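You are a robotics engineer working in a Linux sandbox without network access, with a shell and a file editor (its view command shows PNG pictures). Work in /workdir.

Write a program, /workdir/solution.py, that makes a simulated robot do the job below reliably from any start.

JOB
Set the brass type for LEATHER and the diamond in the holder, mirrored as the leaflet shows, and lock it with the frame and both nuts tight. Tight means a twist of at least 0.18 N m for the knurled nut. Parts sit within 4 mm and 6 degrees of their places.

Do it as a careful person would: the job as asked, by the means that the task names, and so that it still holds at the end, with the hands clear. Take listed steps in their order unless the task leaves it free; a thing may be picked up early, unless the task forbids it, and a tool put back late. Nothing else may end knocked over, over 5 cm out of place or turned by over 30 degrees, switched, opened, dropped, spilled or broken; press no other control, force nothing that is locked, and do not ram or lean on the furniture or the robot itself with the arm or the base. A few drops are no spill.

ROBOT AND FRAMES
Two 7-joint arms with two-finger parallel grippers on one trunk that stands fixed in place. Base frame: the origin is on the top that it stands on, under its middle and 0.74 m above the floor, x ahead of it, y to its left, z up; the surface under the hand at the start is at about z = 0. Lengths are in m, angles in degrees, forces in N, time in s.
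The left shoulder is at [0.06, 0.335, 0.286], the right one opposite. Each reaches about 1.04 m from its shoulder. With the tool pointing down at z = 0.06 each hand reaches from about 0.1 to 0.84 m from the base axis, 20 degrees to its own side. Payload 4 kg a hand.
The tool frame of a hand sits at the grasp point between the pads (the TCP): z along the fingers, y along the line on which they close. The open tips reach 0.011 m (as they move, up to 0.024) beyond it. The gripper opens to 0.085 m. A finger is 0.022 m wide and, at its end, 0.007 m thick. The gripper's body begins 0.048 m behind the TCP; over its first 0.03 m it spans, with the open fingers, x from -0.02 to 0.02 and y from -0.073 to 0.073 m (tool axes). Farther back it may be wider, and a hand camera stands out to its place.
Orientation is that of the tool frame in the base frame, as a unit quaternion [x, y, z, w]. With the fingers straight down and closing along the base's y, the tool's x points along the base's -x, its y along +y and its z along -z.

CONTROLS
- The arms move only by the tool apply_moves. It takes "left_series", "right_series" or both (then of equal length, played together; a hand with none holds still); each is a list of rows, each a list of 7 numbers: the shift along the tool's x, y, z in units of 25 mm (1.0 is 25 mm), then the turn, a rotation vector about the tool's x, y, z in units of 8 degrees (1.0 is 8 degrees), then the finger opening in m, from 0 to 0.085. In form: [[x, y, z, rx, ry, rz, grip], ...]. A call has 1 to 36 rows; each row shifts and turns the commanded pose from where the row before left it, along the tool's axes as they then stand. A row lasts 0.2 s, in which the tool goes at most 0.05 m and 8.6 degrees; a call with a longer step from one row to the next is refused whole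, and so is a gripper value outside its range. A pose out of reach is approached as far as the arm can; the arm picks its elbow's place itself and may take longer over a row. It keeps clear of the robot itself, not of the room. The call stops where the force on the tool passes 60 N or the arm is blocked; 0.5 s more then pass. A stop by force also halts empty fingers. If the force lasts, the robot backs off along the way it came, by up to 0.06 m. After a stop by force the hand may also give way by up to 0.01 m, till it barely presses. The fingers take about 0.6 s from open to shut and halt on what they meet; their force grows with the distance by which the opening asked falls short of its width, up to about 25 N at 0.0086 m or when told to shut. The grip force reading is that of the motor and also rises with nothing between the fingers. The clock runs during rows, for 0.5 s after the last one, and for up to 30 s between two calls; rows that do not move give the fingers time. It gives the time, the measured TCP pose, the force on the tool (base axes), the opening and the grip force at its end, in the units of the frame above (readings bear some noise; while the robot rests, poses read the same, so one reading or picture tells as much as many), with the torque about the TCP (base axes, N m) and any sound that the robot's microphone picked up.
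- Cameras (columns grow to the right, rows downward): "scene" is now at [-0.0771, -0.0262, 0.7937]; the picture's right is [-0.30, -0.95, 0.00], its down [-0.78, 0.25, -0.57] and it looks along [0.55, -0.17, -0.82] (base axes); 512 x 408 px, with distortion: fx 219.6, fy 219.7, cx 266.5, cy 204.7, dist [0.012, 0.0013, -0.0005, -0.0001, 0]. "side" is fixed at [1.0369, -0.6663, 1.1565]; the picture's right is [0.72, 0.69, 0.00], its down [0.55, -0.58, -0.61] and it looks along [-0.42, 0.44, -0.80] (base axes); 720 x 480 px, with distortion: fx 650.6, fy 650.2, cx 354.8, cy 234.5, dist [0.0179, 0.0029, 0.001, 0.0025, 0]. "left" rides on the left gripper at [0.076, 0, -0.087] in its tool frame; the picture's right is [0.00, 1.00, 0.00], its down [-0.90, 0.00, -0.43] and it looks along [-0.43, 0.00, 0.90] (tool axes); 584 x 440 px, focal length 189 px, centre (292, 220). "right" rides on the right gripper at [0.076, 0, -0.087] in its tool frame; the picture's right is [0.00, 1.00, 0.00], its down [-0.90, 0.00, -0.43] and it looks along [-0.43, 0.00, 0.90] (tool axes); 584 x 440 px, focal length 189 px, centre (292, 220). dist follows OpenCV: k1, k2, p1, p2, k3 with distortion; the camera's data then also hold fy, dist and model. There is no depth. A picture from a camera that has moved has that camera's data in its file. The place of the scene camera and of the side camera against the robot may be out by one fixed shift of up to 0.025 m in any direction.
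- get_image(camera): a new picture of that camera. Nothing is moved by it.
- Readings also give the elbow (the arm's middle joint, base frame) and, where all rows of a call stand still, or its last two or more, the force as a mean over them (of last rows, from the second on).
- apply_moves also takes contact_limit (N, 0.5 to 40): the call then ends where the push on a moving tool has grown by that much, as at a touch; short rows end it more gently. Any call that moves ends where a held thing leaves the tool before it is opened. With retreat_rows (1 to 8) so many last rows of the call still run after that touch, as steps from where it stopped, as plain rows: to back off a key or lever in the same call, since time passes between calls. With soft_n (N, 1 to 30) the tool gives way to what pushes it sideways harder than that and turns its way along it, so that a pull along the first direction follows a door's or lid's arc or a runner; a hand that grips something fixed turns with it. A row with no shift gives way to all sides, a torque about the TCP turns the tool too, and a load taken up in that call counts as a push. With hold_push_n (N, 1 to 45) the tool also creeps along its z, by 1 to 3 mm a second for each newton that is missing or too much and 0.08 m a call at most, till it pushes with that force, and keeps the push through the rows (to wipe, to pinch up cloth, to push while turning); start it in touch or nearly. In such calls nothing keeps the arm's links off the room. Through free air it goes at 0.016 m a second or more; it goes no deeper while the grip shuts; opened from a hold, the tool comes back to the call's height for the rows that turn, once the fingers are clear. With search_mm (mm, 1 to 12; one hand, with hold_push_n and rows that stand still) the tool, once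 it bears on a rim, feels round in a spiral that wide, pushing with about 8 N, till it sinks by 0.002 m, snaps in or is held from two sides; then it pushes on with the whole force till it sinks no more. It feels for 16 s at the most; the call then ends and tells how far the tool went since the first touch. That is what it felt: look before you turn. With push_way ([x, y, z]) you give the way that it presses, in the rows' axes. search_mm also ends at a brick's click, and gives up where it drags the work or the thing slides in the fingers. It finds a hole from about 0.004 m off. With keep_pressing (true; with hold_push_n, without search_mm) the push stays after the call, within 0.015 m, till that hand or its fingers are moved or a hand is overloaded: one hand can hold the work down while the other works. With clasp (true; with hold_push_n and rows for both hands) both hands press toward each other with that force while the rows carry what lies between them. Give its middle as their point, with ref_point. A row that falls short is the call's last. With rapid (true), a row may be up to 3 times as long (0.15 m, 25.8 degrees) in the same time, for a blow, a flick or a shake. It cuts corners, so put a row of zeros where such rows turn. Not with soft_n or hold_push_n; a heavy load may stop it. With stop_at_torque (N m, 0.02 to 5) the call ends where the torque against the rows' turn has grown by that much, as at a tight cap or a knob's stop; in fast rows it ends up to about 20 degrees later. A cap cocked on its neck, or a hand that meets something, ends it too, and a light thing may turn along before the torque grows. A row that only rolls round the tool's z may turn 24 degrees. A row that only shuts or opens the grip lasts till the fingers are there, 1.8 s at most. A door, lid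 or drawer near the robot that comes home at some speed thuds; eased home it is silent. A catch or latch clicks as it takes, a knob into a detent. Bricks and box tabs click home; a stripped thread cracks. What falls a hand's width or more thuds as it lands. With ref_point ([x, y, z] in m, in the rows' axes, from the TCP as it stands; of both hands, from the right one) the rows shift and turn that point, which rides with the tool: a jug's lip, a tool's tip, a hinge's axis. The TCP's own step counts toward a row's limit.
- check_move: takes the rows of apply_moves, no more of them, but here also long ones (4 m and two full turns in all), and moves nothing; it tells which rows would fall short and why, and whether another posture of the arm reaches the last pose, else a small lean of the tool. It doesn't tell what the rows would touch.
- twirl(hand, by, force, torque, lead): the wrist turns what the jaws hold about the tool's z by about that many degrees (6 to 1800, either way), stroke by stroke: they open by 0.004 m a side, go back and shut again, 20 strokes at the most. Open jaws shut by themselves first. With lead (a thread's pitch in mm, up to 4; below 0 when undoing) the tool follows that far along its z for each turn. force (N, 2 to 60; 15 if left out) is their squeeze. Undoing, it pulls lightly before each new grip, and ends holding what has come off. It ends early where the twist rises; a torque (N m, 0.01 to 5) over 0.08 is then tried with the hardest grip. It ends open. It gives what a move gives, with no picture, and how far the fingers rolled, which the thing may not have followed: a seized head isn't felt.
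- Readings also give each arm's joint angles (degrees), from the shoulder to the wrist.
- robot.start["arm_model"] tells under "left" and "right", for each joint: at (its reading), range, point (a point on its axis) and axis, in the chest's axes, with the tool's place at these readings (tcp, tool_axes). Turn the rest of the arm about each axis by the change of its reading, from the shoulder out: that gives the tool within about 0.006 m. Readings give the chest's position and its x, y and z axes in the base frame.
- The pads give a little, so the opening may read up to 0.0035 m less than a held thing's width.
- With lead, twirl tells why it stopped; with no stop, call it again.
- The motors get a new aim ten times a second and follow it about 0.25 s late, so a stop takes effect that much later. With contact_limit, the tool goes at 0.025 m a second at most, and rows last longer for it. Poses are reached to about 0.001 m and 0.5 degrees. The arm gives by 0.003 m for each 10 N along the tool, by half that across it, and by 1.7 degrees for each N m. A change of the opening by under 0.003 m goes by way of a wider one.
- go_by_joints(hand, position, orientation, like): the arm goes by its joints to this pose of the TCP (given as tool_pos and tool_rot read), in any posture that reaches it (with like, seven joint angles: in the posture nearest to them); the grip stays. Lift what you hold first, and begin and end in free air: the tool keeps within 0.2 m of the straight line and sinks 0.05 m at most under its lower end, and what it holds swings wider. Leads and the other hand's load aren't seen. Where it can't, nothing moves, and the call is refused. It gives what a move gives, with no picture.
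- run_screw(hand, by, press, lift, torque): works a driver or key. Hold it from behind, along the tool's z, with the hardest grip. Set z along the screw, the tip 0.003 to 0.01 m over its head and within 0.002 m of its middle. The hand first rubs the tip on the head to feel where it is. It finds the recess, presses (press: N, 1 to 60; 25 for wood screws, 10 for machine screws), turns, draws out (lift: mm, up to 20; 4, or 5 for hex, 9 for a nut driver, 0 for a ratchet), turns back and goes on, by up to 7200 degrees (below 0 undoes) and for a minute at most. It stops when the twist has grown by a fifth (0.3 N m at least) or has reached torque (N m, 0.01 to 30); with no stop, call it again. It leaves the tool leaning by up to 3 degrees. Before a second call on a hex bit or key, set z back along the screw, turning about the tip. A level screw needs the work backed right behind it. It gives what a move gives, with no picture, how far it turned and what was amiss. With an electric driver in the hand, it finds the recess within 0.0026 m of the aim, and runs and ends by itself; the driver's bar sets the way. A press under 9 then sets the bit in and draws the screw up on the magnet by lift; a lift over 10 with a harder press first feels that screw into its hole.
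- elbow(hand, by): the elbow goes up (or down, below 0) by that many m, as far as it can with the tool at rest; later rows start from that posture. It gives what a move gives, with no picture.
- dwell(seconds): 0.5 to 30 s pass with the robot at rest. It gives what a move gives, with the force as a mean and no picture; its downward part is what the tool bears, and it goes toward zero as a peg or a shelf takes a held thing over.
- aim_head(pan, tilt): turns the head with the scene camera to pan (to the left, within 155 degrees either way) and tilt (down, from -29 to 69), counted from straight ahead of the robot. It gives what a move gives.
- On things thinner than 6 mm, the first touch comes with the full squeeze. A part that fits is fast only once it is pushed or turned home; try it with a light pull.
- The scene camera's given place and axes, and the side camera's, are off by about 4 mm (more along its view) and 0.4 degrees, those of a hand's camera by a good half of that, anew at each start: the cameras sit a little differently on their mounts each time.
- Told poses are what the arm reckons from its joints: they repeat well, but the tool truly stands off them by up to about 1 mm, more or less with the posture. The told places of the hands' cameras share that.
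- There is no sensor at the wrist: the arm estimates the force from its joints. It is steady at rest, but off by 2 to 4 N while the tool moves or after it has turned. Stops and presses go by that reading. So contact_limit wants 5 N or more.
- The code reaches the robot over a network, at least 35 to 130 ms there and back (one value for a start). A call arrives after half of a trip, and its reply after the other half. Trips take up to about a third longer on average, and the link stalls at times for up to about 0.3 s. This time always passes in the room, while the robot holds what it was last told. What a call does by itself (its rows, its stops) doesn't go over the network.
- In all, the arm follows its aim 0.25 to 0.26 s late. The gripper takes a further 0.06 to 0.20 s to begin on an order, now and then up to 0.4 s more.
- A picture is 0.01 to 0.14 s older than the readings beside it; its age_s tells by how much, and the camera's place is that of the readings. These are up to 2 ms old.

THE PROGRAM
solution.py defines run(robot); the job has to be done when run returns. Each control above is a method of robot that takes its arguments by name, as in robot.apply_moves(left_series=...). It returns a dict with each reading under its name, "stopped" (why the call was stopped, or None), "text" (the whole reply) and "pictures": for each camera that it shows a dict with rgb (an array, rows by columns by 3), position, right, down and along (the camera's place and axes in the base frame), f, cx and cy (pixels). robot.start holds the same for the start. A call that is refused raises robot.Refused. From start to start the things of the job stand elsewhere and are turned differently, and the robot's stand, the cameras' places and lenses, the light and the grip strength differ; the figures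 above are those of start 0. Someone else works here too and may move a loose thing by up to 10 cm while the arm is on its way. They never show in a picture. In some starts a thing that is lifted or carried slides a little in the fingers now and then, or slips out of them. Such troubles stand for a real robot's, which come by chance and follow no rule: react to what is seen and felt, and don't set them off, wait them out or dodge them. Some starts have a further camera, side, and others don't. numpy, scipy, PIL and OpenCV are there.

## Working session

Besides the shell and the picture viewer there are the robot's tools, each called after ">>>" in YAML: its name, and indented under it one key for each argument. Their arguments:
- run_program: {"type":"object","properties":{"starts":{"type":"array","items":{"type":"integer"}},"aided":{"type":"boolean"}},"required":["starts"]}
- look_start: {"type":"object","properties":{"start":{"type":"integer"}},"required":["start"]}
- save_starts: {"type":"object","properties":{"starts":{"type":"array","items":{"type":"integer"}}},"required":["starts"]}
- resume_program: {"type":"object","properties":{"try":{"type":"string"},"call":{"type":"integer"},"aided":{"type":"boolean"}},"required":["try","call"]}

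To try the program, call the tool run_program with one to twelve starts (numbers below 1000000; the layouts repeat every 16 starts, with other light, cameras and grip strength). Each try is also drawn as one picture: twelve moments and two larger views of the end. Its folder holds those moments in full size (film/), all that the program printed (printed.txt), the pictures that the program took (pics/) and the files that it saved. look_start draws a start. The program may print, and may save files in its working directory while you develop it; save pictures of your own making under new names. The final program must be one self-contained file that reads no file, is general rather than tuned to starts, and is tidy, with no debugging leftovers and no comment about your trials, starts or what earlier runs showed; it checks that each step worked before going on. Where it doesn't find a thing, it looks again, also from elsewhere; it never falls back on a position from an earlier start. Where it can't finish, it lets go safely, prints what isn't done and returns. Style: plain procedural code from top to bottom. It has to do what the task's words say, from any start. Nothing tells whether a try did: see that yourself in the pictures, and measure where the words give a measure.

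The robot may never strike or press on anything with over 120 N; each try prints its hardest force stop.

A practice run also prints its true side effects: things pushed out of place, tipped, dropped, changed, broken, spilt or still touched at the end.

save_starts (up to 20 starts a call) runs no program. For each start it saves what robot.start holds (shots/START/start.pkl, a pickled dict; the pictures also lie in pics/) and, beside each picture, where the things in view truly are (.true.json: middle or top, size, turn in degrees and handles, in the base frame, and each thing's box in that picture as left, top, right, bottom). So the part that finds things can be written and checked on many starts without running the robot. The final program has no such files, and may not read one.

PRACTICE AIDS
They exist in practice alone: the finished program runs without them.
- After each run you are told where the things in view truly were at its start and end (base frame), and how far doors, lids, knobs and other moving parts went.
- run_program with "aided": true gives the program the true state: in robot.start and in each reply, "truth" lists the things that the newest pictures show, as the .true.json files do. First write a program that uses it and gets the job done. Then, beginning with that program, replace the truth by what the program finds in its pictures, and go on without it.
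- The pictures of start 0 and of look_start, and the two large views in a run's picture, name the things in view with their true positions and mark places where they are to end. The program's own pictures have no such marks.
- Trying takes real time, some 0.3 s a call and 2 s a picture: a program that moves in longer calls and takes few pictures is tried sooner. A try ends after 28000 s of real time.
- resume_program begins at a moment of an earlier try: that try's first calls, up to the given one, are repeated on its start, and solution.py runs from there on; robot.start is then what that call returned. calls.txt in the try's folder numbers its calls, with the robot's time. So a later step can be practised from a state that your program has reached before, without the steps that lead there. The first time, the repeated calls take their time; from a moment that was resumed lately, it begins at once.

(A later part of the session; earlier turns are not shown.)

```bash
cd /workdir; ls; wc -l src/*; cat build.sh
```

```text
__pycache__
build.sh
compact.py
dev
ft.sh
pics
py
runs
shots
show_truth.py
solution.py
src
start0
sub.py
   80 src/10_head.py
   93 src/20_model.py
   34 src/25_hand.py
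  123 src/30_pictures.py
  166 src/40_arms.py
   85 src/45_moves.py
   84 src/50_edges.py
  167 src/55_brass.py
   29 src/60_room.py
  164 src/65_looking.py
  167 src/70_grasps.py
  185 src/80_handling.py
   96 src/90_main.py
 1473 total
#!/bin/bash
# usage: build.sh [dev files...]   (no args: the final program)
cd /workdir
cat src/*.py "$@" > solution.py
python3 -m py_compile solution.py && wc -l solution.py
```

```bash
cd /workdir; cat src/10_head.py src/20_model.py src/25_hand.py src/30_pictures.py
```

```text
"""Set a mirrored line of brass type in its holder and lock it with the frame and two nuts.

Lengths are in metres and angles in degrees. A pose is a pair (position, rotation matrix).
"""
import itertools
from types import SimpleNamespace

import cv2
import numpy as np
from scipy.optimize import least_squares
from scipy.spatial.transform import Rotation

cv2.setNumThreads(1)

X, Y, Z = np.eye(3)
HANDS = ("left", "right")
OTHER = {"left": "right", "right": "left"}
ON_THE_LEVEL, ANY_WAY = (0, 1, 5), (0, 1, 2, 3, 4, 5)


# ---------------------------------------------------------------- geometry

def turn(axis, degrees):
    """Rotation matrices about one axis, for one angle or for an array of angles."""
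    angle = np.radians(np.asarray(degrees, float))[..., None, None]
    cross = np.cross(np.eye(3), axis)
    return np.eye(3) + np.sin(angle) * cross + (1 - np.cos(angle)) * (cross @ cross)


def unit(vector):
    return vector / (np.linalg.norm(vector, axis=-1, keepdims=True) + 1e-12)


def place(pose, points):
    """Points given in the frame of a pose, in the frame that the pose is given in."""
    return np.asarray(points, float) @ pose[1].T + pose[0]


def local(pose, points):
    return (np.asarray(points, float) - pose[0]) @ pose[1]


def compose(outer, inner):
    return place(outer, inner[0]), outer[1] @ inner[1]


def inverse(pose):
    return -pose[0] @ pose[1], pose[1].T


def shifted(pose, shift):
    return pose[0] + shift, pose[1]


def changed(pose, freedoms, values):
    """A pose shifted (mm) and turned (degrees) in those of its own six freedoms that are named."""
    change = np.zeros(6)
    change[list(freedoms)] = values
    return compose(pose, (change[:3] / 1000, Rotation.from_rotvec(change[3:], degrees=True).as_matrix()))


def flat_pose(x, y, z, yaw):
    return np.array([x, y, z], float), turn(Z, yaw)


def angle_between(first, second):
    return np.degrees(Rotation.from_matrix(first.T @ second).magnitude())


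def corners(xs, ys, zs):
    return np.array(list(itertools.product(xs, ys, zs)), float)


def tool_down(yaw, lean=0):
    """The tool pointing down, its camera toward yaw; a lean above 0 lifts the camera's side."""
    return turn(Z, yaw) @ turn(Y, -lean) @ turn(X, 180)


def yaw_of(axes):
    return np.degrees(np.arctan2(axes[1, 0], axes[0, 0]))


# ---------------------------------------------------------------- the things of the job

# The frame of a loose part is at its middle; a type's letter faces +z and stands toward +y.
LINE = "LEATHERD"
TYPE_WIDTHS = {"L": 0.015, "E": 0.016, "A": 0.020, "T": 0.017, "H": 0.019, "R": 0.021, "D": 0.013,
               "F": 0.014, "N": 0.022}
NAMES = {**{letter: "letter " + letter for letter in TYPE_WIDTHS}, "D": "diamond", "frame": "frame", "nut": "nut"}
FOOT_DEPTH, BODY_DEPTH = 0.025, 0.019
SLOT_END, STUDS, BOARD_TOP = 0.0703, (-0.1055, 0.1055), 0.009
# The mirrored letters, and the diamond D, as lines through points of a square from -1 to 1.
STROKES = {"L": [[(1, 1), (1, -1), (-1, -1)]],
           "E": [[(-1, 1), (1, 1), (1, -1), (-1, -1)], [(1, 0), (-0.5, 0)]],
           "A": [[(-1, -1), (0, 1), (1, -1)], [(-0.55, -0.36), (0.55, -0.36)]],
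           "T": [[(-1, 1), (1, 1)], [(0, 1), (0, -1)]],
           "H": [[(-1, -1), (-1, 1)], [(1, -1), (1, 1)], [(-1, 0), (1, 0)]],
           "R": [[(1, -1), (1, 1), (-0.3, 1), (-0.9, 0.62), (-0.88, 0.25), (-0.3, 0), (1, 0)],
                 [(0, 0), (-0.97, -1)]],
           "D": [[(0, 0.8), (0.95, 0), (0, -0.8), (-0.95, 0), (0, 0.8)]],
           "F": [[(-1, 1), (1, 1), (1, -1)], [(1, 0), (-0.5, 0)]],
           "N": [[(1, -1), (1, 1), (-1, -1), (-1, 1)]]}
# Paints say: belongs to the part, belongs to its face, is bright there. A nut's face is the hole with its rim.
BRASS, PLATE, LETTER = (255, 0, 0), (255, 255, 0), (255, 255, 255)


def type_shapes(letter):
    """A type as convex shapes in drawing order: (corners, paint, side along z from which it shows)."""
    half = TYPE_WIDTHS[letter] / 2
    shapes = [(corners((-half, half), (-FOOT_DEPTH / 2, FOOT_DEPTH / 2), (-0.012, -0.0052)), BRASS, 0),
              (corners((-half, half), (-BODY_DEPTH / 2, BODY_DEPTH / 2), (-0.012, 0.0108)), BRASS, 0),
              (corners((0.0008 - half, half - 0.0008), (-0.0087, 0.0087), [0.011]), PLATE, 1)]
    for stroke in STROKES[letter]:
        for start, end in itertools.pairwise(np.array(stroke) * [half - 0.003, 0.0065]):
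            way = turn(Z, np.degrees(np.arctan2(*(end - start)[::-1])))
            bar = corners((-0.0011, np.linalg.norm(end - start) + 0.0011), (-0.0013, 0.0013), (0.011, 0.012))
            shapes.append((place((np.append(start, 0), way), bar), LETTER, 1))
    return shapes


def disc(radius, *heights):
    return np.vstack([turn(Z, np.arange(0, 360, 20)) @ (radius, 0, height) for height in heights])


SHAPES = {letter: type_shapes(letter) for letter in TYPE_WIDTHS}
SHAPES["nut"] = [(disc(0.013, -0.0005, 0.0115), BRASS, 0), (disc(0.0085, -0.0115, 0.0), BRASS, 0),
                 *[(disc(radius, side * 0.0115), paint, side) for side in (1, -1)
                   for radius, paint in ((0.0065, LETTER), (0.0031, PLATE))]]
OUTLINES = {kind: np.vstack([shapes[0][0], shapes[1][0]]) for kind, shapes in SHAPES.items()}
OUTLINES["frame"] = corners((-0.122, 0.122), (-0.022, 0.022), (-0.0025, 0.0025))
# The ways in which a type lies, and those in which a nut comes to rest.
TYPE_RESTS = [turn(Y, 90), turn(Y, -90), turn(X, 100), turn(X, -100), turn(X, 180)]
NUT_RESTS = [np.eye(3), turn(X, 180), turn(X, 90), turn(X, 68)]


def seats():
    """Each part in the order of setting, with its pose in the holder's frame: the line runs toward -x."""
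    widths = np.array([TYPE_WIDTHS[letter] for letter in LINE])
    middles = SLOT_END - np.cumsum(widths + 0.0003) + widths / 2
    middles[[0, -1]] += -0.001, 0.0006
    return ([(letter, flat_pose(x, 0, 0.036, 0)) for letter, x in zip(LINE, middles)]
            + [("frame", flat_pose(0, 0, 0.0345, 0))] + [("nut", flat_pose(x, 0, 0.048, 0)) for x in STUDS])


def rim(half_length, half_width, height, wall, side=1):
    """Points on the upper edge of a block (side 1) or of a recess (side -1): place, way the wall faces, its height."""
    along = np.linspace(-half_length + 0.004, half_length - 0.004, int(half_length / 0.004))
    across = np.linspace(-half_width + 0.003, half_width - 0.003, 7)
    return np.array([(x, sign * half_width, height, 0, sign * side, 0, wall) for sign in (1, -1) for x in along]
                    + [(sign * half_length, y, height, sign * side, 0, 0, wall) for sign in (1, -1) for y in across])


HOLDER_EDGES = np.vstack([rim(0.125, 0.024, 0.031, 0.007), rim(SLOT_END, 0.0134, 0.031, 0.007, -1),
                          rim(0.135, 0.040, 0.010, 0.010)[:-14]])
FRAME_EDGES = np.vstack([rim(0.122, 0.022, 0.0025, 0.005), rim(0.0708, 0.0107, 0.0025, 0.005, -1)])

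# Patterns by which the larger things are found: layers of (material, height, rectangles).
HOLDER_PATTERN = [
    ("pale", 0.031, [(-0.122, 0.122, -0.021, 0.021)]),
    ("brown", 0.010, [(-0.13, 0.13, 0.028, 0.039), (-0.13, 0.13, -0.039, -0.028)]),
    ("table", 0.0, [(-0.14, 0.14, 0.046, 0.07), (-0.14, 0.14, -0.07, -0.046)]),
    ("table", 0.0, [(0.141, 0.16, 0.018, 0.04), (0.141, 0.16, -0.04, -0.018),
                    (-0.16, -0.141, 0.018, 0.04), (-0.16, -0.141, -0.04, -0.018)])]
LEAFLET_PATTERN = [
    ("table", 0.0, [(-0.21, 0.21, -0.03, -0.004)]),
    ("pale", 0.010, [(-0.205, 0.205, 0.001, 0.010)]),
    ("dark", 0.040, [(0.085, 0.18, 0.015, 0.026), (-0.047, 0.047, 0.017, 0.028)]),
    ("pale", 0.075, [(-0.18, 0.19, 0.035, 0.042)])]
FRAME_PATTERN = [
    ("slate", 0.026, [(-0.12, -0.08, -0.02, 0.02), (0.08, 0.12, -0.02, 0.02)]),
    ("slate", 0.026, [(-0.08, 0.08, 0.012, 0.021), (-0.08, 0.08, -0.021, -0.012)]),
    ("warm", 0.009, [(-0.12, 0.12, 0.035, 0.05)]), ("warm", 0.009, [(-0.12, 0.12, -0.05, -0.035)]),
    ("warm", 0.009, [(0.135, 0.15, -0.02, 0.02), (-0.15, -0.135, -0.02, 0.02)])]


# ---------------------------------------------------------------- the hand

CAMERA_MOUNT = np.array([0.0758, 0.0, -0.0871]), turn(Y, -25.48) @ turn(Z, 90)
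WIDE_OPEN = 0.085


def tip_reach(opening):
    """How far the fingertips stand beyond the TCP; they swing forward as they shut."""
    return 0.024 - 0.94 * (0.057 - np.sqrt(0.057 ** 2 - (opening / 2 - 0.005) ** 2))


def hand_hulls(opening):
    """Convex point clouds, in the tool frame, that cover the fingers and their links."""
    tip, inner = tip_reach(opening), opening / 2
    pad = corners((-0.011, 0.011), (inner, inner + 0.007), [tip])
    root = corners((-0.012, 0.012), (inner, inner + 0.015), [tip - 0.037])
    knee = corners((-0.019, 0.019), (inner - 0.002, inner + 0.030), [tip - 0.047])
    body = corners((-0.02, 0.02), (0.0, 0.058 + 0.18 * opening), (-0.05, -0.075))
    half = [np.vstack([pad, root]), np.vstack([root, knee]), np.vstack([knee, body])]
    return half + [cloud * [1, -1, 1] for cloud in half]


def hand_balls(opening):
    """Balls (x, y, z, radius), in the tool frame, that stand for the hand among obstacles."""
    tip, inner = tip_reach(opening), opening / 2
    finger = [(x, inner + y * (0.007 + 0.2 * back), tip - back, 0)
              for x in (-0.011, 0, 0.011) for y in (0, 1) for back in (0, 0.009, 0.018, 0.028)]
    finger += [(x, inner + 0.014, tip - 0.047, 0.015) for x in (-0.007, 0.007)]
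    finger += [(0, 0.040 + 0.18 * opening, -0.06, 0.022), (0, 0.018, -0.068, 0.024)]
    body = [(0, 0, -0.11, 0.048), (-0.04, 0, -0.1, 0.032), (0.05, 0, -0.1, 0.025), (0.084, 0, -0.1, 0.024),
            (0.055, 0, -0.15, 0.04)]
    return np.vstack([finger, np.array(finger) * [1, -1, 1, 1], body])


# ---------------------------------------------------------------- pictures

def project(view, points):
    """Pixel places (column, row) of points; those behind the camera land far outside."""
    seen = local(view["pose"], points)
    depth = np.maximum(seen[..., 2], 1e-3)
    x, y = seen[..., 0] / depth, seen[..., 1] / depth
    bend = 1 + view["bend"] * np.minimum(x * x + y * y, 9)
    pixels = np.stack([x, y], -1) * (view["f"] * bend)[..., None] + view["centre"]
    return np.where(seen[..., 2:] > 1e-3, np.clip(pixels, -9000, 9000), -9000)


def on_plane(view, pixel, height):
    """The point at a given height that a hand camera's pixel looks at."""
    ray = view["pose"][1] @ np.append((np.asarray(pixel) - view["centre"]) / view["f"], 1)
    return view["pose"][0] + ray * (height - view["pose"][0][2]) / min(ray[2], -1e-3)


def sample(image, pixels, outside=0):
    pixels = pixels.astype(np.float32)
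    return cv2.remap(image, pixels[..., 0], pixels[..., 1], cv2.INTER_LINEAR, borderValue=outside)


def hull_mask(view, clouds, grow):
    """The pixels that some of the convex point clouds cover, widened by grow pixels."""
    mask = np.zeros(view["rgb"].shape[:2], np.uint8)
    for cloud in clouds:
        pixels = project(view, cloud)
        if pixels.min() > -9000:
            cv2.fillConvexPoly(mask, cv2.convexHull(np.round(pixels).astype(np.int32)), 1)
    return cv2.dilate(mask, np.ones((2 * grow + 1, 2 * grow + 1), np.uint8)) > 0


def log_colours(rgb):
    """Redness, blueness and brightness, as logarithms."""
    level = np.log(np.asarray(rgb, np.float32) + 8)
    return np.stack([level[..., 0] - level[..., 1], level[..., 2] - level[..., 1], level[..., 1]], -1)


def make_view(picture, camera_error=np.zeros(6)):
    """A picture with its camera's pose, corrected for the error of its mount."""
    axes = Rotation.from_matrix(np.array([picture["right"], picture["down"], picture["along"]]).T)
    told = np.array(picture["position"], float), axes.as_matrix()
    return {"rgb": picture["rgb"].astype(np.float32), "told": told, "pose": changed(told, ANY_WAY, camera_error),
            "f": picture["f"], "centre": np.array([picture["cx"], picture["cy"]]) - 0.5,
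            "bend": picture.get("dist", [0])[0], "free": np.ones(picture["rgb"].shape[:2], bool)}


def table_colour(view, known=None):
    """The log colour of the pale green table top in a view, near a known one if that is given."""
    colours = log_colours(view["rgb"][::3, ::3][view["free"][::3, ::3]])
    green = -(colours[:, 0] + colours[:, 1]) / 2
    if known is None:
        likely = (green > 0.065) & (green < 0.2) & (np.abs(colours[:, 0]) < 0.13) & (colours[:, 2] > 4.5)
    else:
        likely = (np.abs(colours - known) < [0.04, 0.05, 0.7]).all(1)
    if likely.sum() < 500:
        return known if known is not None else log_colours([172, 170, 138])
    return np.median(colours[likely], 0)


def ramp(value, zero, one):
    return np.clip((value - zero) / (one - zero), 0, 1).astype(np.float32)


def materials(view):
    """For each material, how much each pixel looks like it (0 to 1)."""
    if "materials" in view:
        return view["materials"]
    red, blue, bright = np.moveaxis(log_colours(cv2.GaussianBlur(view["rgb"], (0, 0), 0.7)) - view["table"], -1, 0)
    plain = ramp(np.abs(red), 0.10, 0.05) * ramp(bright, -0.9, -0.6)
    view["materials"] = {
        "table": plain * ramp(np.abs(blue), 0.08, 0.04),
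        "pale": plain * ramp(blue, 0.04, 0.08),
        "dark": ramp(bright, -0.3, -0.75),
        "warm": ramp(bright, -0.9, -0.6) * ramp(blue - red, 0.08, 0.02),
        "brown": ramp(bright, -0.3, -0.7) * ramp(red, 0.04, 0.12) * ramp(blue, -0.1, 0.0),
        "slate": ramp(bright, -0.15, -0.5) * ramp(blue - red, 0.0, 0.12),
        "wood": ramp(red, 0.08, 0.15) * ramp(blue, -0.03, -0.1) * ramp(blue, -0.5, -0.38),
        "brass": ramp(1 - np.exp(blue) - 0.8 * np.clip(red, 0, 0.21), 0.06, 0.32) * ramp(red, -0.12, -0.02)}
    return view["materials"]


def top_view(views, material, height, cells):
    """The mean look of a material over a level grid, and how many views show each cell."""
    total, count = 0, 0
    for view in views:
        pixels = project(view, cells + height * Z)
        shown = sample(view["free"].astype(np.float32), pixels)
        total, count = total + shown * sample(materials(view)[material], pixels), count + shown
    return total / np.maximum(count, 1e-3), count


def level_grid(centre, half, step):
    ticks = np.arange(-round(half / step), round(half / step) + 1) * step
    return np.stack(np.meshgrid(centre[0] + ticks, centre[1] + ticks, [0.0]), -1)[:, :, 0]


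def match_pattern(views, pattern, centre, half, step, yaws):
    """The best (score, x, y, yaw) for a pattern of level patches of materials near a centre.

    Each layer of the pattern is (material, height, rectangles); a rectangle is (x0, x1, y0, y1).
    """
    reach = max(np.abs(rectangles).max() for _, _, rectangles in pattern) * 1.15
    cells, window = level_grid(centre, half + reach, step), level_grid((0, 0), reach, step)
    rim = len(window) // 2
    layers = []
    for material, height, rectangles in pattern:
        look, count = top_view(views, material, height, cells)
        layers.append((np.where(count > 0.5, look, 0.3).astype(np.float32), rectangles))
    best = (-1.0, 0.0, 0.0, 0.0)
    for yaw in yaws:
        x, y, _ = np.moveaxis(window @ turn(Z, yaw), -1, 0)
        score = 1
        for look, rectangles in layers:
            kernel = sum(ramp(np.minimum(np.minimum(x - x0, x1 - x), np.minimum(y - y0, y1 - y)), -step / 2, step / 2)
                         for x0, x1, y0, y1 in rectangles)
            score = score * (cv2.matchTemplate(look, kernel / kernel.sum(), cv2.TM_CCORR) + 0.05)
        row, column = np.unravel_index(score.argmax(), score.shape)
        best = max(best, (float(score.max()) ** (1 / len(layers)), *cells[row + rim, column + rim, :2], yaw))
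    return best
```

```bash
cd /workdir; cat src/40_arms.py src/45_moves.py src/50_edges.py
```

```text
# ---------------------------------------------------------------- the arms and what is in their way

SHOULDERS = {"left": np.array([0.06, 0.335, 0.2856]), "right": np.array([0.06, -0.335, 0.2856])}
JOINT_SIGNS = {"left": np.array([-1, 1, 1, 1, 1, 1, 1]), "right": np.array([1, 1, -1, 1, -1, 1, -1])}
JOINT_LOW = np.array([-160, -110, -140, 14, -140, -110, -165])
JOINT_HIGH = np.array([160, 110, 140, 139, 140, 110, 165])
JOINT_LEVERS = np.array([0.9, 0.9, 0.6, 0.6, 0.3, 0.35, 0.12])
UPPER_ARM, FOREARM, WRIST_TO_TCP = 0.4208, 0.3143, 0.3095
SWIVELS = np.arange(-70, 71, 10)
ARM_GAP, TRAVEL_GAP = 0.02, 0.015


def arm_pose(hand, joints):
    """The elbow, the wrist and the tool's pose for joint angles, or for an array of them."""
    angles = np.moveaxis(joints * JOINT_SIGNS[hand], -1, 0)
    axes = turn(Z, angles[0]) @ turn(Y, angles[1])
    elbow = SHOULDERS[hand] + UPPER_ARM * axes[..., 2]
    axes = axes @ turn(Z, angles[2]) @ turn(Y, angles[3])
    wrist = elbow + FOREARM * axes[..., 2]
    axes = axes @ turn(Z, angles[4]) @ turn(Y, angles[5]) @ turn(Z, angles[6] + 180)
    return elbow, wrist, (wrist + WRIST_TO_TCP * axes[..., 2], axes)


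def bearing(direction, sign):
    """The turns about z and then y that point the z axis along each direction."""
    return (np.degrees(np.arctan2(sign * direction[:, 1], sign * direction[:, 0])),
            sign * np.degrees(np.arccos(np.clip(direction[:, 2], -1, 1))))


def postures(hand, pose):
    """The joint angles for a tool pose, a row for each branch and swivel of the elbow, and which are usable."""
    span = pose[0] - WRIST_TO_TCP * pose[1][:, 2] - SHOULDERS[hand]
    length, along = np.linalg.norm(span), unit(span)
    up = unit(Z - along * along[2])
    foot = (UPPER_ARM ** 2 - FOREARM ** 2 + length ** 2) / (2 * length)
    upper = foot * along + np.sqrt(max(UPPER_ARM ** 2 - foot ** 2, 0)) * (turn(along, SWIVELS) @ up)
    branches = []
    for shoulder_sign, wrist_sign in itertools.product((1, -1), repeat=2):
        first, second = bearing(unit(upper), shoulder_sign)
        axes = turn(Z, first) @ turn(Y, second)
        third, fourth = bearing(np.einsum("nji,nj->ni", axes, unit(span - upper)), 1)
        rest = np.swapaxes(axes @ turn(Z, third) @ turn(Y, fourth), 1, 2) @ pose[1]
        fifth, sixth = bearing(rest[:, :, 2], wrist_sign)
        seventh = np.degrees(np.arctan2(-wrist_sign * rest[:, 2, 1], wrist_sign * rest[:, 2, 0]))
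        branches.append(np.stack([first, second, third, fourth, fifth, sixth, seventh], 1))
    joints = np.vstack(branches) * JOINT_SIGNS[hand]
    return joints, ((joints > JOINT_LOW) & (joints < JOINT_HIGH)).all(1)


def block(pose, low, high):
    """An obstacle: a box between two corners in the frame of a pose."""
    return place(pose, (np.array(low) + high) / 2), pose[1], (np.array(high) - low) / 2, 0.0


def rod(start, end, radius):
    """An obstacle: all that lies within a radius of a line."""
    start, end = np.array(start, float), np.array(end, float)
    axes = Rotation.align_vectors([end - start], [Z])[0].as_matrix()
    return (start + end) / 2, axes, Z * np.linalg.norm(end - start) / 2, radius


BASE = flat_pose(0, 0, 0, 0)
HEADROOM = block(BASE, (-3, -3, -1), (3, 3, 0.035))


def gaps(points, radii, obstacles):
    """For each group of balls (the last axis but one), the least distance to the obstacles."""
    centres, axes, halves, roundings = (np.array(column, np.float32) for column in zip(*obstacles))
    inside = points.astype(np.float32) @ np.hstack(axes) - np.einsum("ni,nij->nj", centres, axes).ravel()
    x, y, z = np.moveaxis((np.abs(inside) - halves.ravel()).reshape(*points.shape[:-1], -1, 3), -1, 0)
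    outside = np.sqrt(np.maximum(x, 0) ** 2 + np.maximum(y, 0) ** 2 + np.maximum(z, 0) ** 2)
    distance = outside + np.minimum(np.maximum(np.maximum(x, y), z), 0) - roundings
    return (distance.min(-1) - radii).min(-1)


def robot_obstacles(hand, other_joints):
    """The mast, the feet of both arms and the whole of the other arm."""
    other = OTHER[hand]
    elbow, wrist, tool = arm_pose(other, other_joints)
    return [rod((0, 0, -0.05), (0, 0, 0.02), 0.048), rod((0, 0, 0.09), (-0.2, 0, 0.8), 0.025),
            block(BASE, (-0.037, -0.037, 0), (0.037, 0.037, 0.085)), block(BASE, (-0.125, -0.027, 0.08), (0.075, 0.027, 0.11)),
            rod((-0.2, 0, 0.8), (-0.08, 0, 0.8), 0.09),
            rod(SHOULDERS[hand] * [1, 1, 0], SHOULDERS[hand], 0.052),
            rod(SHOULDERS[other] * [1, 1, 0], SHOULDERS[other], 0.065),
            rod(SHOULDERS[other], elbow, 0.07), rod(elbow, wrist, 0.065),
            rod(wrist, place(tool, (0, 0, -0.1)), 0.06), block(tool, (-0.065, -0.08, -0.18), (0.105, 0.08, 0.025))]


def obstacles_for(job, hand, ignore=None, other_joints=None):
    """All that is in the way of an arm, the table first; the other arm counts as parked unless it is given."""
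    parts = [block(part.pose, OUTLINES[part.kind].min(0), OUTLINES[part.kind].max(0))
             for part in job.parts if part is not ignore and not part.held]
    return job.room + job.boards + parts + robot_obstacles(hand, job.parking[OTHER[hand]] if other_joints is None else other_joints)


def arm_gaps(hand, joints, obstacles):
    elbow, wrist, tool = arm_pose(hand, joints)
    links = [(SHOULDERS[hand], elbow, (0.45, 0.6, 0.75, 0.9, 1)), (elbow, wrist, (0.2, 0.4, 0.6, 0.8, 1)),
             (wrist, tool[0], (0.18, 0.36, 0.5))]
    points = np.stack([start + (end - start) * share for start, end, shares in links for share in shares], -2)
    return gaps(points, np.array([0.058] * 4 + [0.066] + [0.055] * 5 + [0.045] * 3), obstacles)


def hand_gaps(tool, balls, obstacles):
    return gaps(balls[:, :3] @ np.swapaxes(tool[1], -1, -2) + tool[0][..., None, :], balls[:, 3], obstacles)


def best_posture(hand, now, poses, obstacles):
    """The (cost, joint angles) at the first pose from which the arm passes through the others, or None."""
    first, usable = postures(hand, poses[0])
    cost = np.tile(np.abs(SWIVELS), 4) / 40 + np.abs(first - now).max(1) / 100
    previous = first
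    for pose in poses:
        joints, fits = postures(hand, pose)
        usable &= fits & (np.abs(joints - previous).max(1) < 45)
        if not usable.any():
            return None
        gap = arm_gaps(hand, joints[usable], obstacles)
        cost[usable] += 2 * ramp(gap, 0.07, ARM_GAP) / len(poses)
        cost += 3 * ramp(np.minimum(joints - JOINT_LOW, JOINT_HIGH - joints).min(1), 20, 0) / len(poses)
        cost += 2 * ramp(np.abs(joints[:, 5]), 25, 0) / len(poses)
        usable[usable] = gap > ARM_GAP
        previous = joints
    best = np.where(usable, cost, np.inf).argmin()
    return (cost[best], first[best]) if usable[best] else None


def find_route(job, hand, goal):
    """Postures, the goal last, between which the joints can turn evenly with nothing in the way, or None."""
    start, obstacles = joints_of(job, hand), obstacles_for(job, hand, None, joints_of(job, OTHER[hand]))
    balls = np.vstack([hand_balls(job.reading[hand + "_width"]), job.load[hand]])

    def room(joints):
        tool = arm_pose(hand, joints)[2]
        return np.stack([arm_gaps(hand, joints, obstacles), hand_gaps(tool, balls, obstacles),
                         hand_gaps(tool, balls, [HEADROOM])], -1)

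    def free(first, second):
        way = np.linspace(first, second, int(np.radians(np.abs(second - first)) @ JOINT_LEVERS / 0.025) + 3)
        return (room(way[1::5]) > least).all() and (room(way) > least).all()

    def length(route):
        return np.abs(np.diff([start] + route, axis=0)).max(1).sum()

    least = np.minimum(TRAVEL_GAP, room(np.array([start, goal])).min(0) - 0.003)
    if free(start, goal):
        return [goal]
    vias = []
    for end, rise in itertools.product((start, goal), (0.06, 0.15, 0.3)):
        joints, usable = postures(hand, shifted(arm_pose(hand, end)[2], rise * Z))
        vias += sorted(joints[usable], key=lambda via: np.abs(via - end).sum())[:1]
    draw = np.random.default_rng(0)
    scatter = draw.normal(0, 1, (150, 7)) * draw.uniform(8, 45, (150, 1))
    vias = np.clip(vias + list(start + draw.uniform(0, 1, (150, 1)) * (goal - start) + scatter), JOINT_LOW, JOINT_HIGH)
    vias = sorted(vias[room(vias).min(1) > 0.03], key=lambda via: length([via, goal]))
    leaving, arriving = [], []
    for via in vias:
        leaves, arrives = free(start, via), free(via, goal)
        if leaves and arrives:
            return [via, goal]
        leaving += [via] * int(leaves)
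        arriving += [via] * int(arrives)
    routes = sorted(([first, second, goal] for first in leaving for second in arriving), key=length)
    return next((route for route in routes[:300] if free(route[0], route[1])), None)


# ---------------------------------------------------------------- moving

NO_LOAD = np.zeros((0, 4))


def joints_of(job, hand):
    return np.array(job.reading[hand + "_joint angles"], float)


def tool_pose(job, hand):
    return (np.array(job.reading[hand + "_tool_pos"], float),
            Rotation.from_quat(job.reading[hand + "_tool_rot"]).as_matrix())


def take_reading(job, hand, reply, aim):
    """Keep a reply and the pose that later rows start from; True if the call ran to its end."""
    job.reading = reply
    job.aim[hand] = tool_pose(job, hand) if reply["stopped"] or aim is None else aim
    return not reply["stopped"]


def glide(job, hand, pose, step=0.02, **options):
    """Move the tool along a straight line; True if nothing stopped it."""
    start = job.aim[hand]
    spin = Rotation.from_matrix(start[1].T @ pose[1]).as_rotvec(degrees=True)
    count = min(int(max(np.linalg.norm(pose[0] - start[0]) / step, np.linalg.norm(spin) / 6)) + 1, 36)
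    axes = start[1] @ Rotation.from_rotvec(np.outer(np.arange(count) / count, spin), degrees=True).as_matrix()
    rows = [[*shift, *(spin / count / 8), job.grip[hand]] for shift in (pose[0] - start[0]) @ axes / count / 0.025]
    return take_reading(job, hand, job.robot.apply_moves(**{hand + "_series": np.array(rows).tolist()}, **options), pose)


def set_grip(job, hand, opening):
    """Open or shut the fingers and give the opening that they come to."""
    job.grip[hand] = float(np.clip(opening, 0, WIDE_OPEN))
    glide(job, hand, job.aim[hand])
    return job.reading[hand + "_width"]


def swing(job, hand, joints, halvings=4):
    """Turn the joints evenly to a posture, in halves where the tool would stray or the robot refuses; True if there."""
    start, pose = joints_of(job, hand), arm_pose(hand, joints)[2]
    way = arm_pose(hand, np.linspace(start, joints, 15))[2][0]
    line = np.linspace(way[0], way[-1], 15)
    if not halvings or np.linalg.norm(way - line, axis=1).max() < 0.12 and way[:, 2].min() > line[:, 2].min() - 0.025:
        try:
            reply = job.robot.go_by_joints(hand=hand, position=pose[0].tolist(), like=joints.tolist(),
                                           orientation=Rotation.from_matrix(pose[1]).as_quat().tolist())
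            return take_reading(job, hand, reply, pose)
        except job.robot.Refused:
            if not halvings:
                return glide(job, hand, pose, 0.01)
    return swing(job, hand, (start + joints) / 2, halvings - 1) and swing(job, hand, joints, halvings - 1)


def travel(job, hand, goal):
    """Take the arm through free air to a posture; True if it got there."""
    route = find_route(job, hand, goal)
    return bool(route) and all(swing(job, hand, via) for via in route)


def parking_posture(hand, room):
    """The arm raised over its own foot, out of the other arm's way."""
    choices = np.array([[swing, 10, 0, 45, 0, 40, 0] for swing in range(-30, 31, 10)], float)
    return choices[(np.minimum(arm_gaps(hand, choices, room), 0.045) - 1e-4 * np.abs(choices[:, 0])).argmax()]


def park(job, hand):
    return np.abs(joints_of(job, hand) - job.parking[hand]).max() < 10 or travel(job, hand, job.parking[hand])


def go(job, hand, joints):
    """Park the other arm and take this one to a posture; True if both got there."""
    return park(job, OTHER[hand]) and travel(job, hand, joints)


def go_to_best(job, hand, choices):
    """Take the hand to the start of the cheapest of some (cost, poses) in free air; gives the poses, or None."""
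    obstacles, balls, found = obstacles_for(job, hand), hand_balls(WIDE_OPEN), []
    for cost, poses in choices:
        if all(hand_gaps(pose, balls, obstacles + [HEADROOM]) > TRAVEL_GAP for pose in poses):
            posture = best_posture(hand, joints_of(job, hand), poses, obstacles)
            found += [(cost + posture[0], posture[1], poses)] if posture else []
    return next((poses for _, joints, poses in sorted(found, key=lambda each: each[0])[:3] if go(job, hand, joints)), None)


# ---------------------------------------------------------------- fitting the holder and the frame by their edges

def edge_pixels(view, pose, edges):
    """Where a model's edge points fall, the direction across each edge, and which of them are plain to see."""
    points, facing, drop = place(pose, edges[:, :3]), edges[:, 3:6] @ pose[1].T, edges[:, 6:]
    pixels = project(view, points)
    along = unit(project(view, points + 1e-4 * np.cross(pose[1][:, 2], facing)) - pixels)
    across = along[:, ::-1] * [1, -1]
    wall = np.abs(((project(view, points - drop * pose[1][:, 2]) - pixels) * across).sum(1))
    wall_shows = ((view["pose"][0] - points) * facing).sum(1) > 0
    clear = sample(view["free"].astype(np.float32), pixels[None] + np.multiply.outer([-4, 0, 4], across)).min(0) > 0.99
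    return pixels, across, clear & (~wall_shows | (wall > 3))


def search_edges(view, pose, edges, reach):
    """The level pose, within reach mm of a guess, at which the model's edges meet the most contrast."""
    grey = cv2.GaussianBlur(np.log(view["rgb"].mean(2) + 30), (0, 0), 1.0)
    slope = np.dstack(np.gradient(grey)[::-1]) * view["free"][..., None]
    ticks = np.arange(-reach, reach + 0.1, 0.7) / 1000
    shifts = corners(ticks, ticks, [0]) @ pose[1].T
    best = (-1, pose)
    for yaw in np.arange(-reach, reach + 0.1, 1.2) / 3:
        turned = changed(pose, [5], yaw)
        across = edge_pixels(view, turned, edges)[1]
        contrast = sample(slope, project(view, place(turned, edges[:, :3]) + shifts[:, None]), (0, 0))
        score = np.sqrt(np.minimum(np.abs((contrast * across).sum(2)), 0.12)).sum(1)
        best = max(best, (score.max(), shifted(turned, shifts[score.argmax()])), key=lambda pair: pair[0])
    return best[1]


def measure_edges(view, pose, edges, reach):
    """The model's edge points that show within reach pixels: (points, where they show, direction across)."""
    pixels, across, clear = edge_pixels(view, pose, edges)
    steps = np.arange(-reach - 0.75, reach + 0.76, 0.25)
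    line = pixels[:, None] + steps[:, None] * across[:, None]
    smooth = cv2.GaussianBlur(view["rgb"], (0, 0), 0.6)
    profile = sum(sample(smooth, line + side * across[:, None, ::-1] * [1, -1]) for side in (-1.5, -0.5, 0.5, 1.5)) / 4
    contrast = np.linalg.norm(profile[:, 4:] - profile[:, :-4], axis=2)
    peak = contrast.argmax(1)
    weights = np.maximum(contrast - 0.6 * contrast.max(1, keepdims=True), 0)
    weights *= np.abs(np.arange(contrast.shape[1]) - peak[:, None]) <= 4
    offset = weights @ steps[2:-2] / (weights.sum(1) + 1e-9)
    found = clear & (contrast.max(1) > 8) & (peak > 0) & (peak < contrast.shape[1] - 1)
    return edges[found, :3], (pixels + offset[:, None] * across)[found], across[found], clear.sum()


def edge_errors(view, pose, measured):
    return ((project(view, place(pose, measured[0])) - measured[1]) * measured[2]).sum(1)


def fit_edges(views, pose, edges, freedoms, reaches=(3, 2, 1.5)):
    """The pose that lays a model's edges on those in the views, and the share of them that agree."""
    for reach in reaches:
        measured = [measure_edges(view, pose, edges, reach) for view in views]

        def errors(values):
            moved = changed(pose, freedoms, values)
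            return np.concatenate([edge_errors(view, moved, each) for view, each in zip(views, measured)] + [0.03 * values])

        fit = least_squares(errors, np.zeros(len(freedoms)), loss="cauchy", f_scale=reach / 5)
        pose = changed(pose, freedoms, fit.x)
    return pose, (np.abs(fit.fun[:-len(freedoms)]) < 0.6).sum() / max(sum(each[3] for each in measured), 30)


def fit_camera(views, holder):
    """The holder's pose and the error of the hand camera's mount, from several views of the holder."""
    guesses = [search_edges(view, holder, HOLDER_EDGES, 12) for view in views]
    guesses = [fit_edges([view], guess, HOLDER_EDGES, (0, 1, 2, 5))[0] for view, guess in zip(views, guesses)]
    for reach in (2, 2, 1.5):
        measured = [measure_edges(view, guess, HOLDER_EDGES, reach) for view, guess in zip(views, guesses)]

        def errors(values):
            moved = changed(holder, ON_THE_LEVEL, values[:3])
            cameras = [dict(view, pose=changed(view["told"], ANY_WAY, values[3:])) for view in views]
            return np.concatenate([edge_errors(camera, moved, each) for camera, each in zip(cameras, measured)]
                                  + [values[3:] * np.repeat([0.1, 1.0], 3)])

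        fit = least_squares(errors, np.zeros(9), loss="soft_l1", f_scale=0.3)
        for view in views:
            view["pose"] = changed(view["told"], ANY_WAY, fit.x[3:])
        guesses = [changed(holder, ON_THE_LEVEL, fit.x[:3])] * len(views)
    return guesses[0], fit.x[3:], (np.abs(fit.fun) < 0.7).sum() / max(sum(each[3] for each in measured), 100)
```

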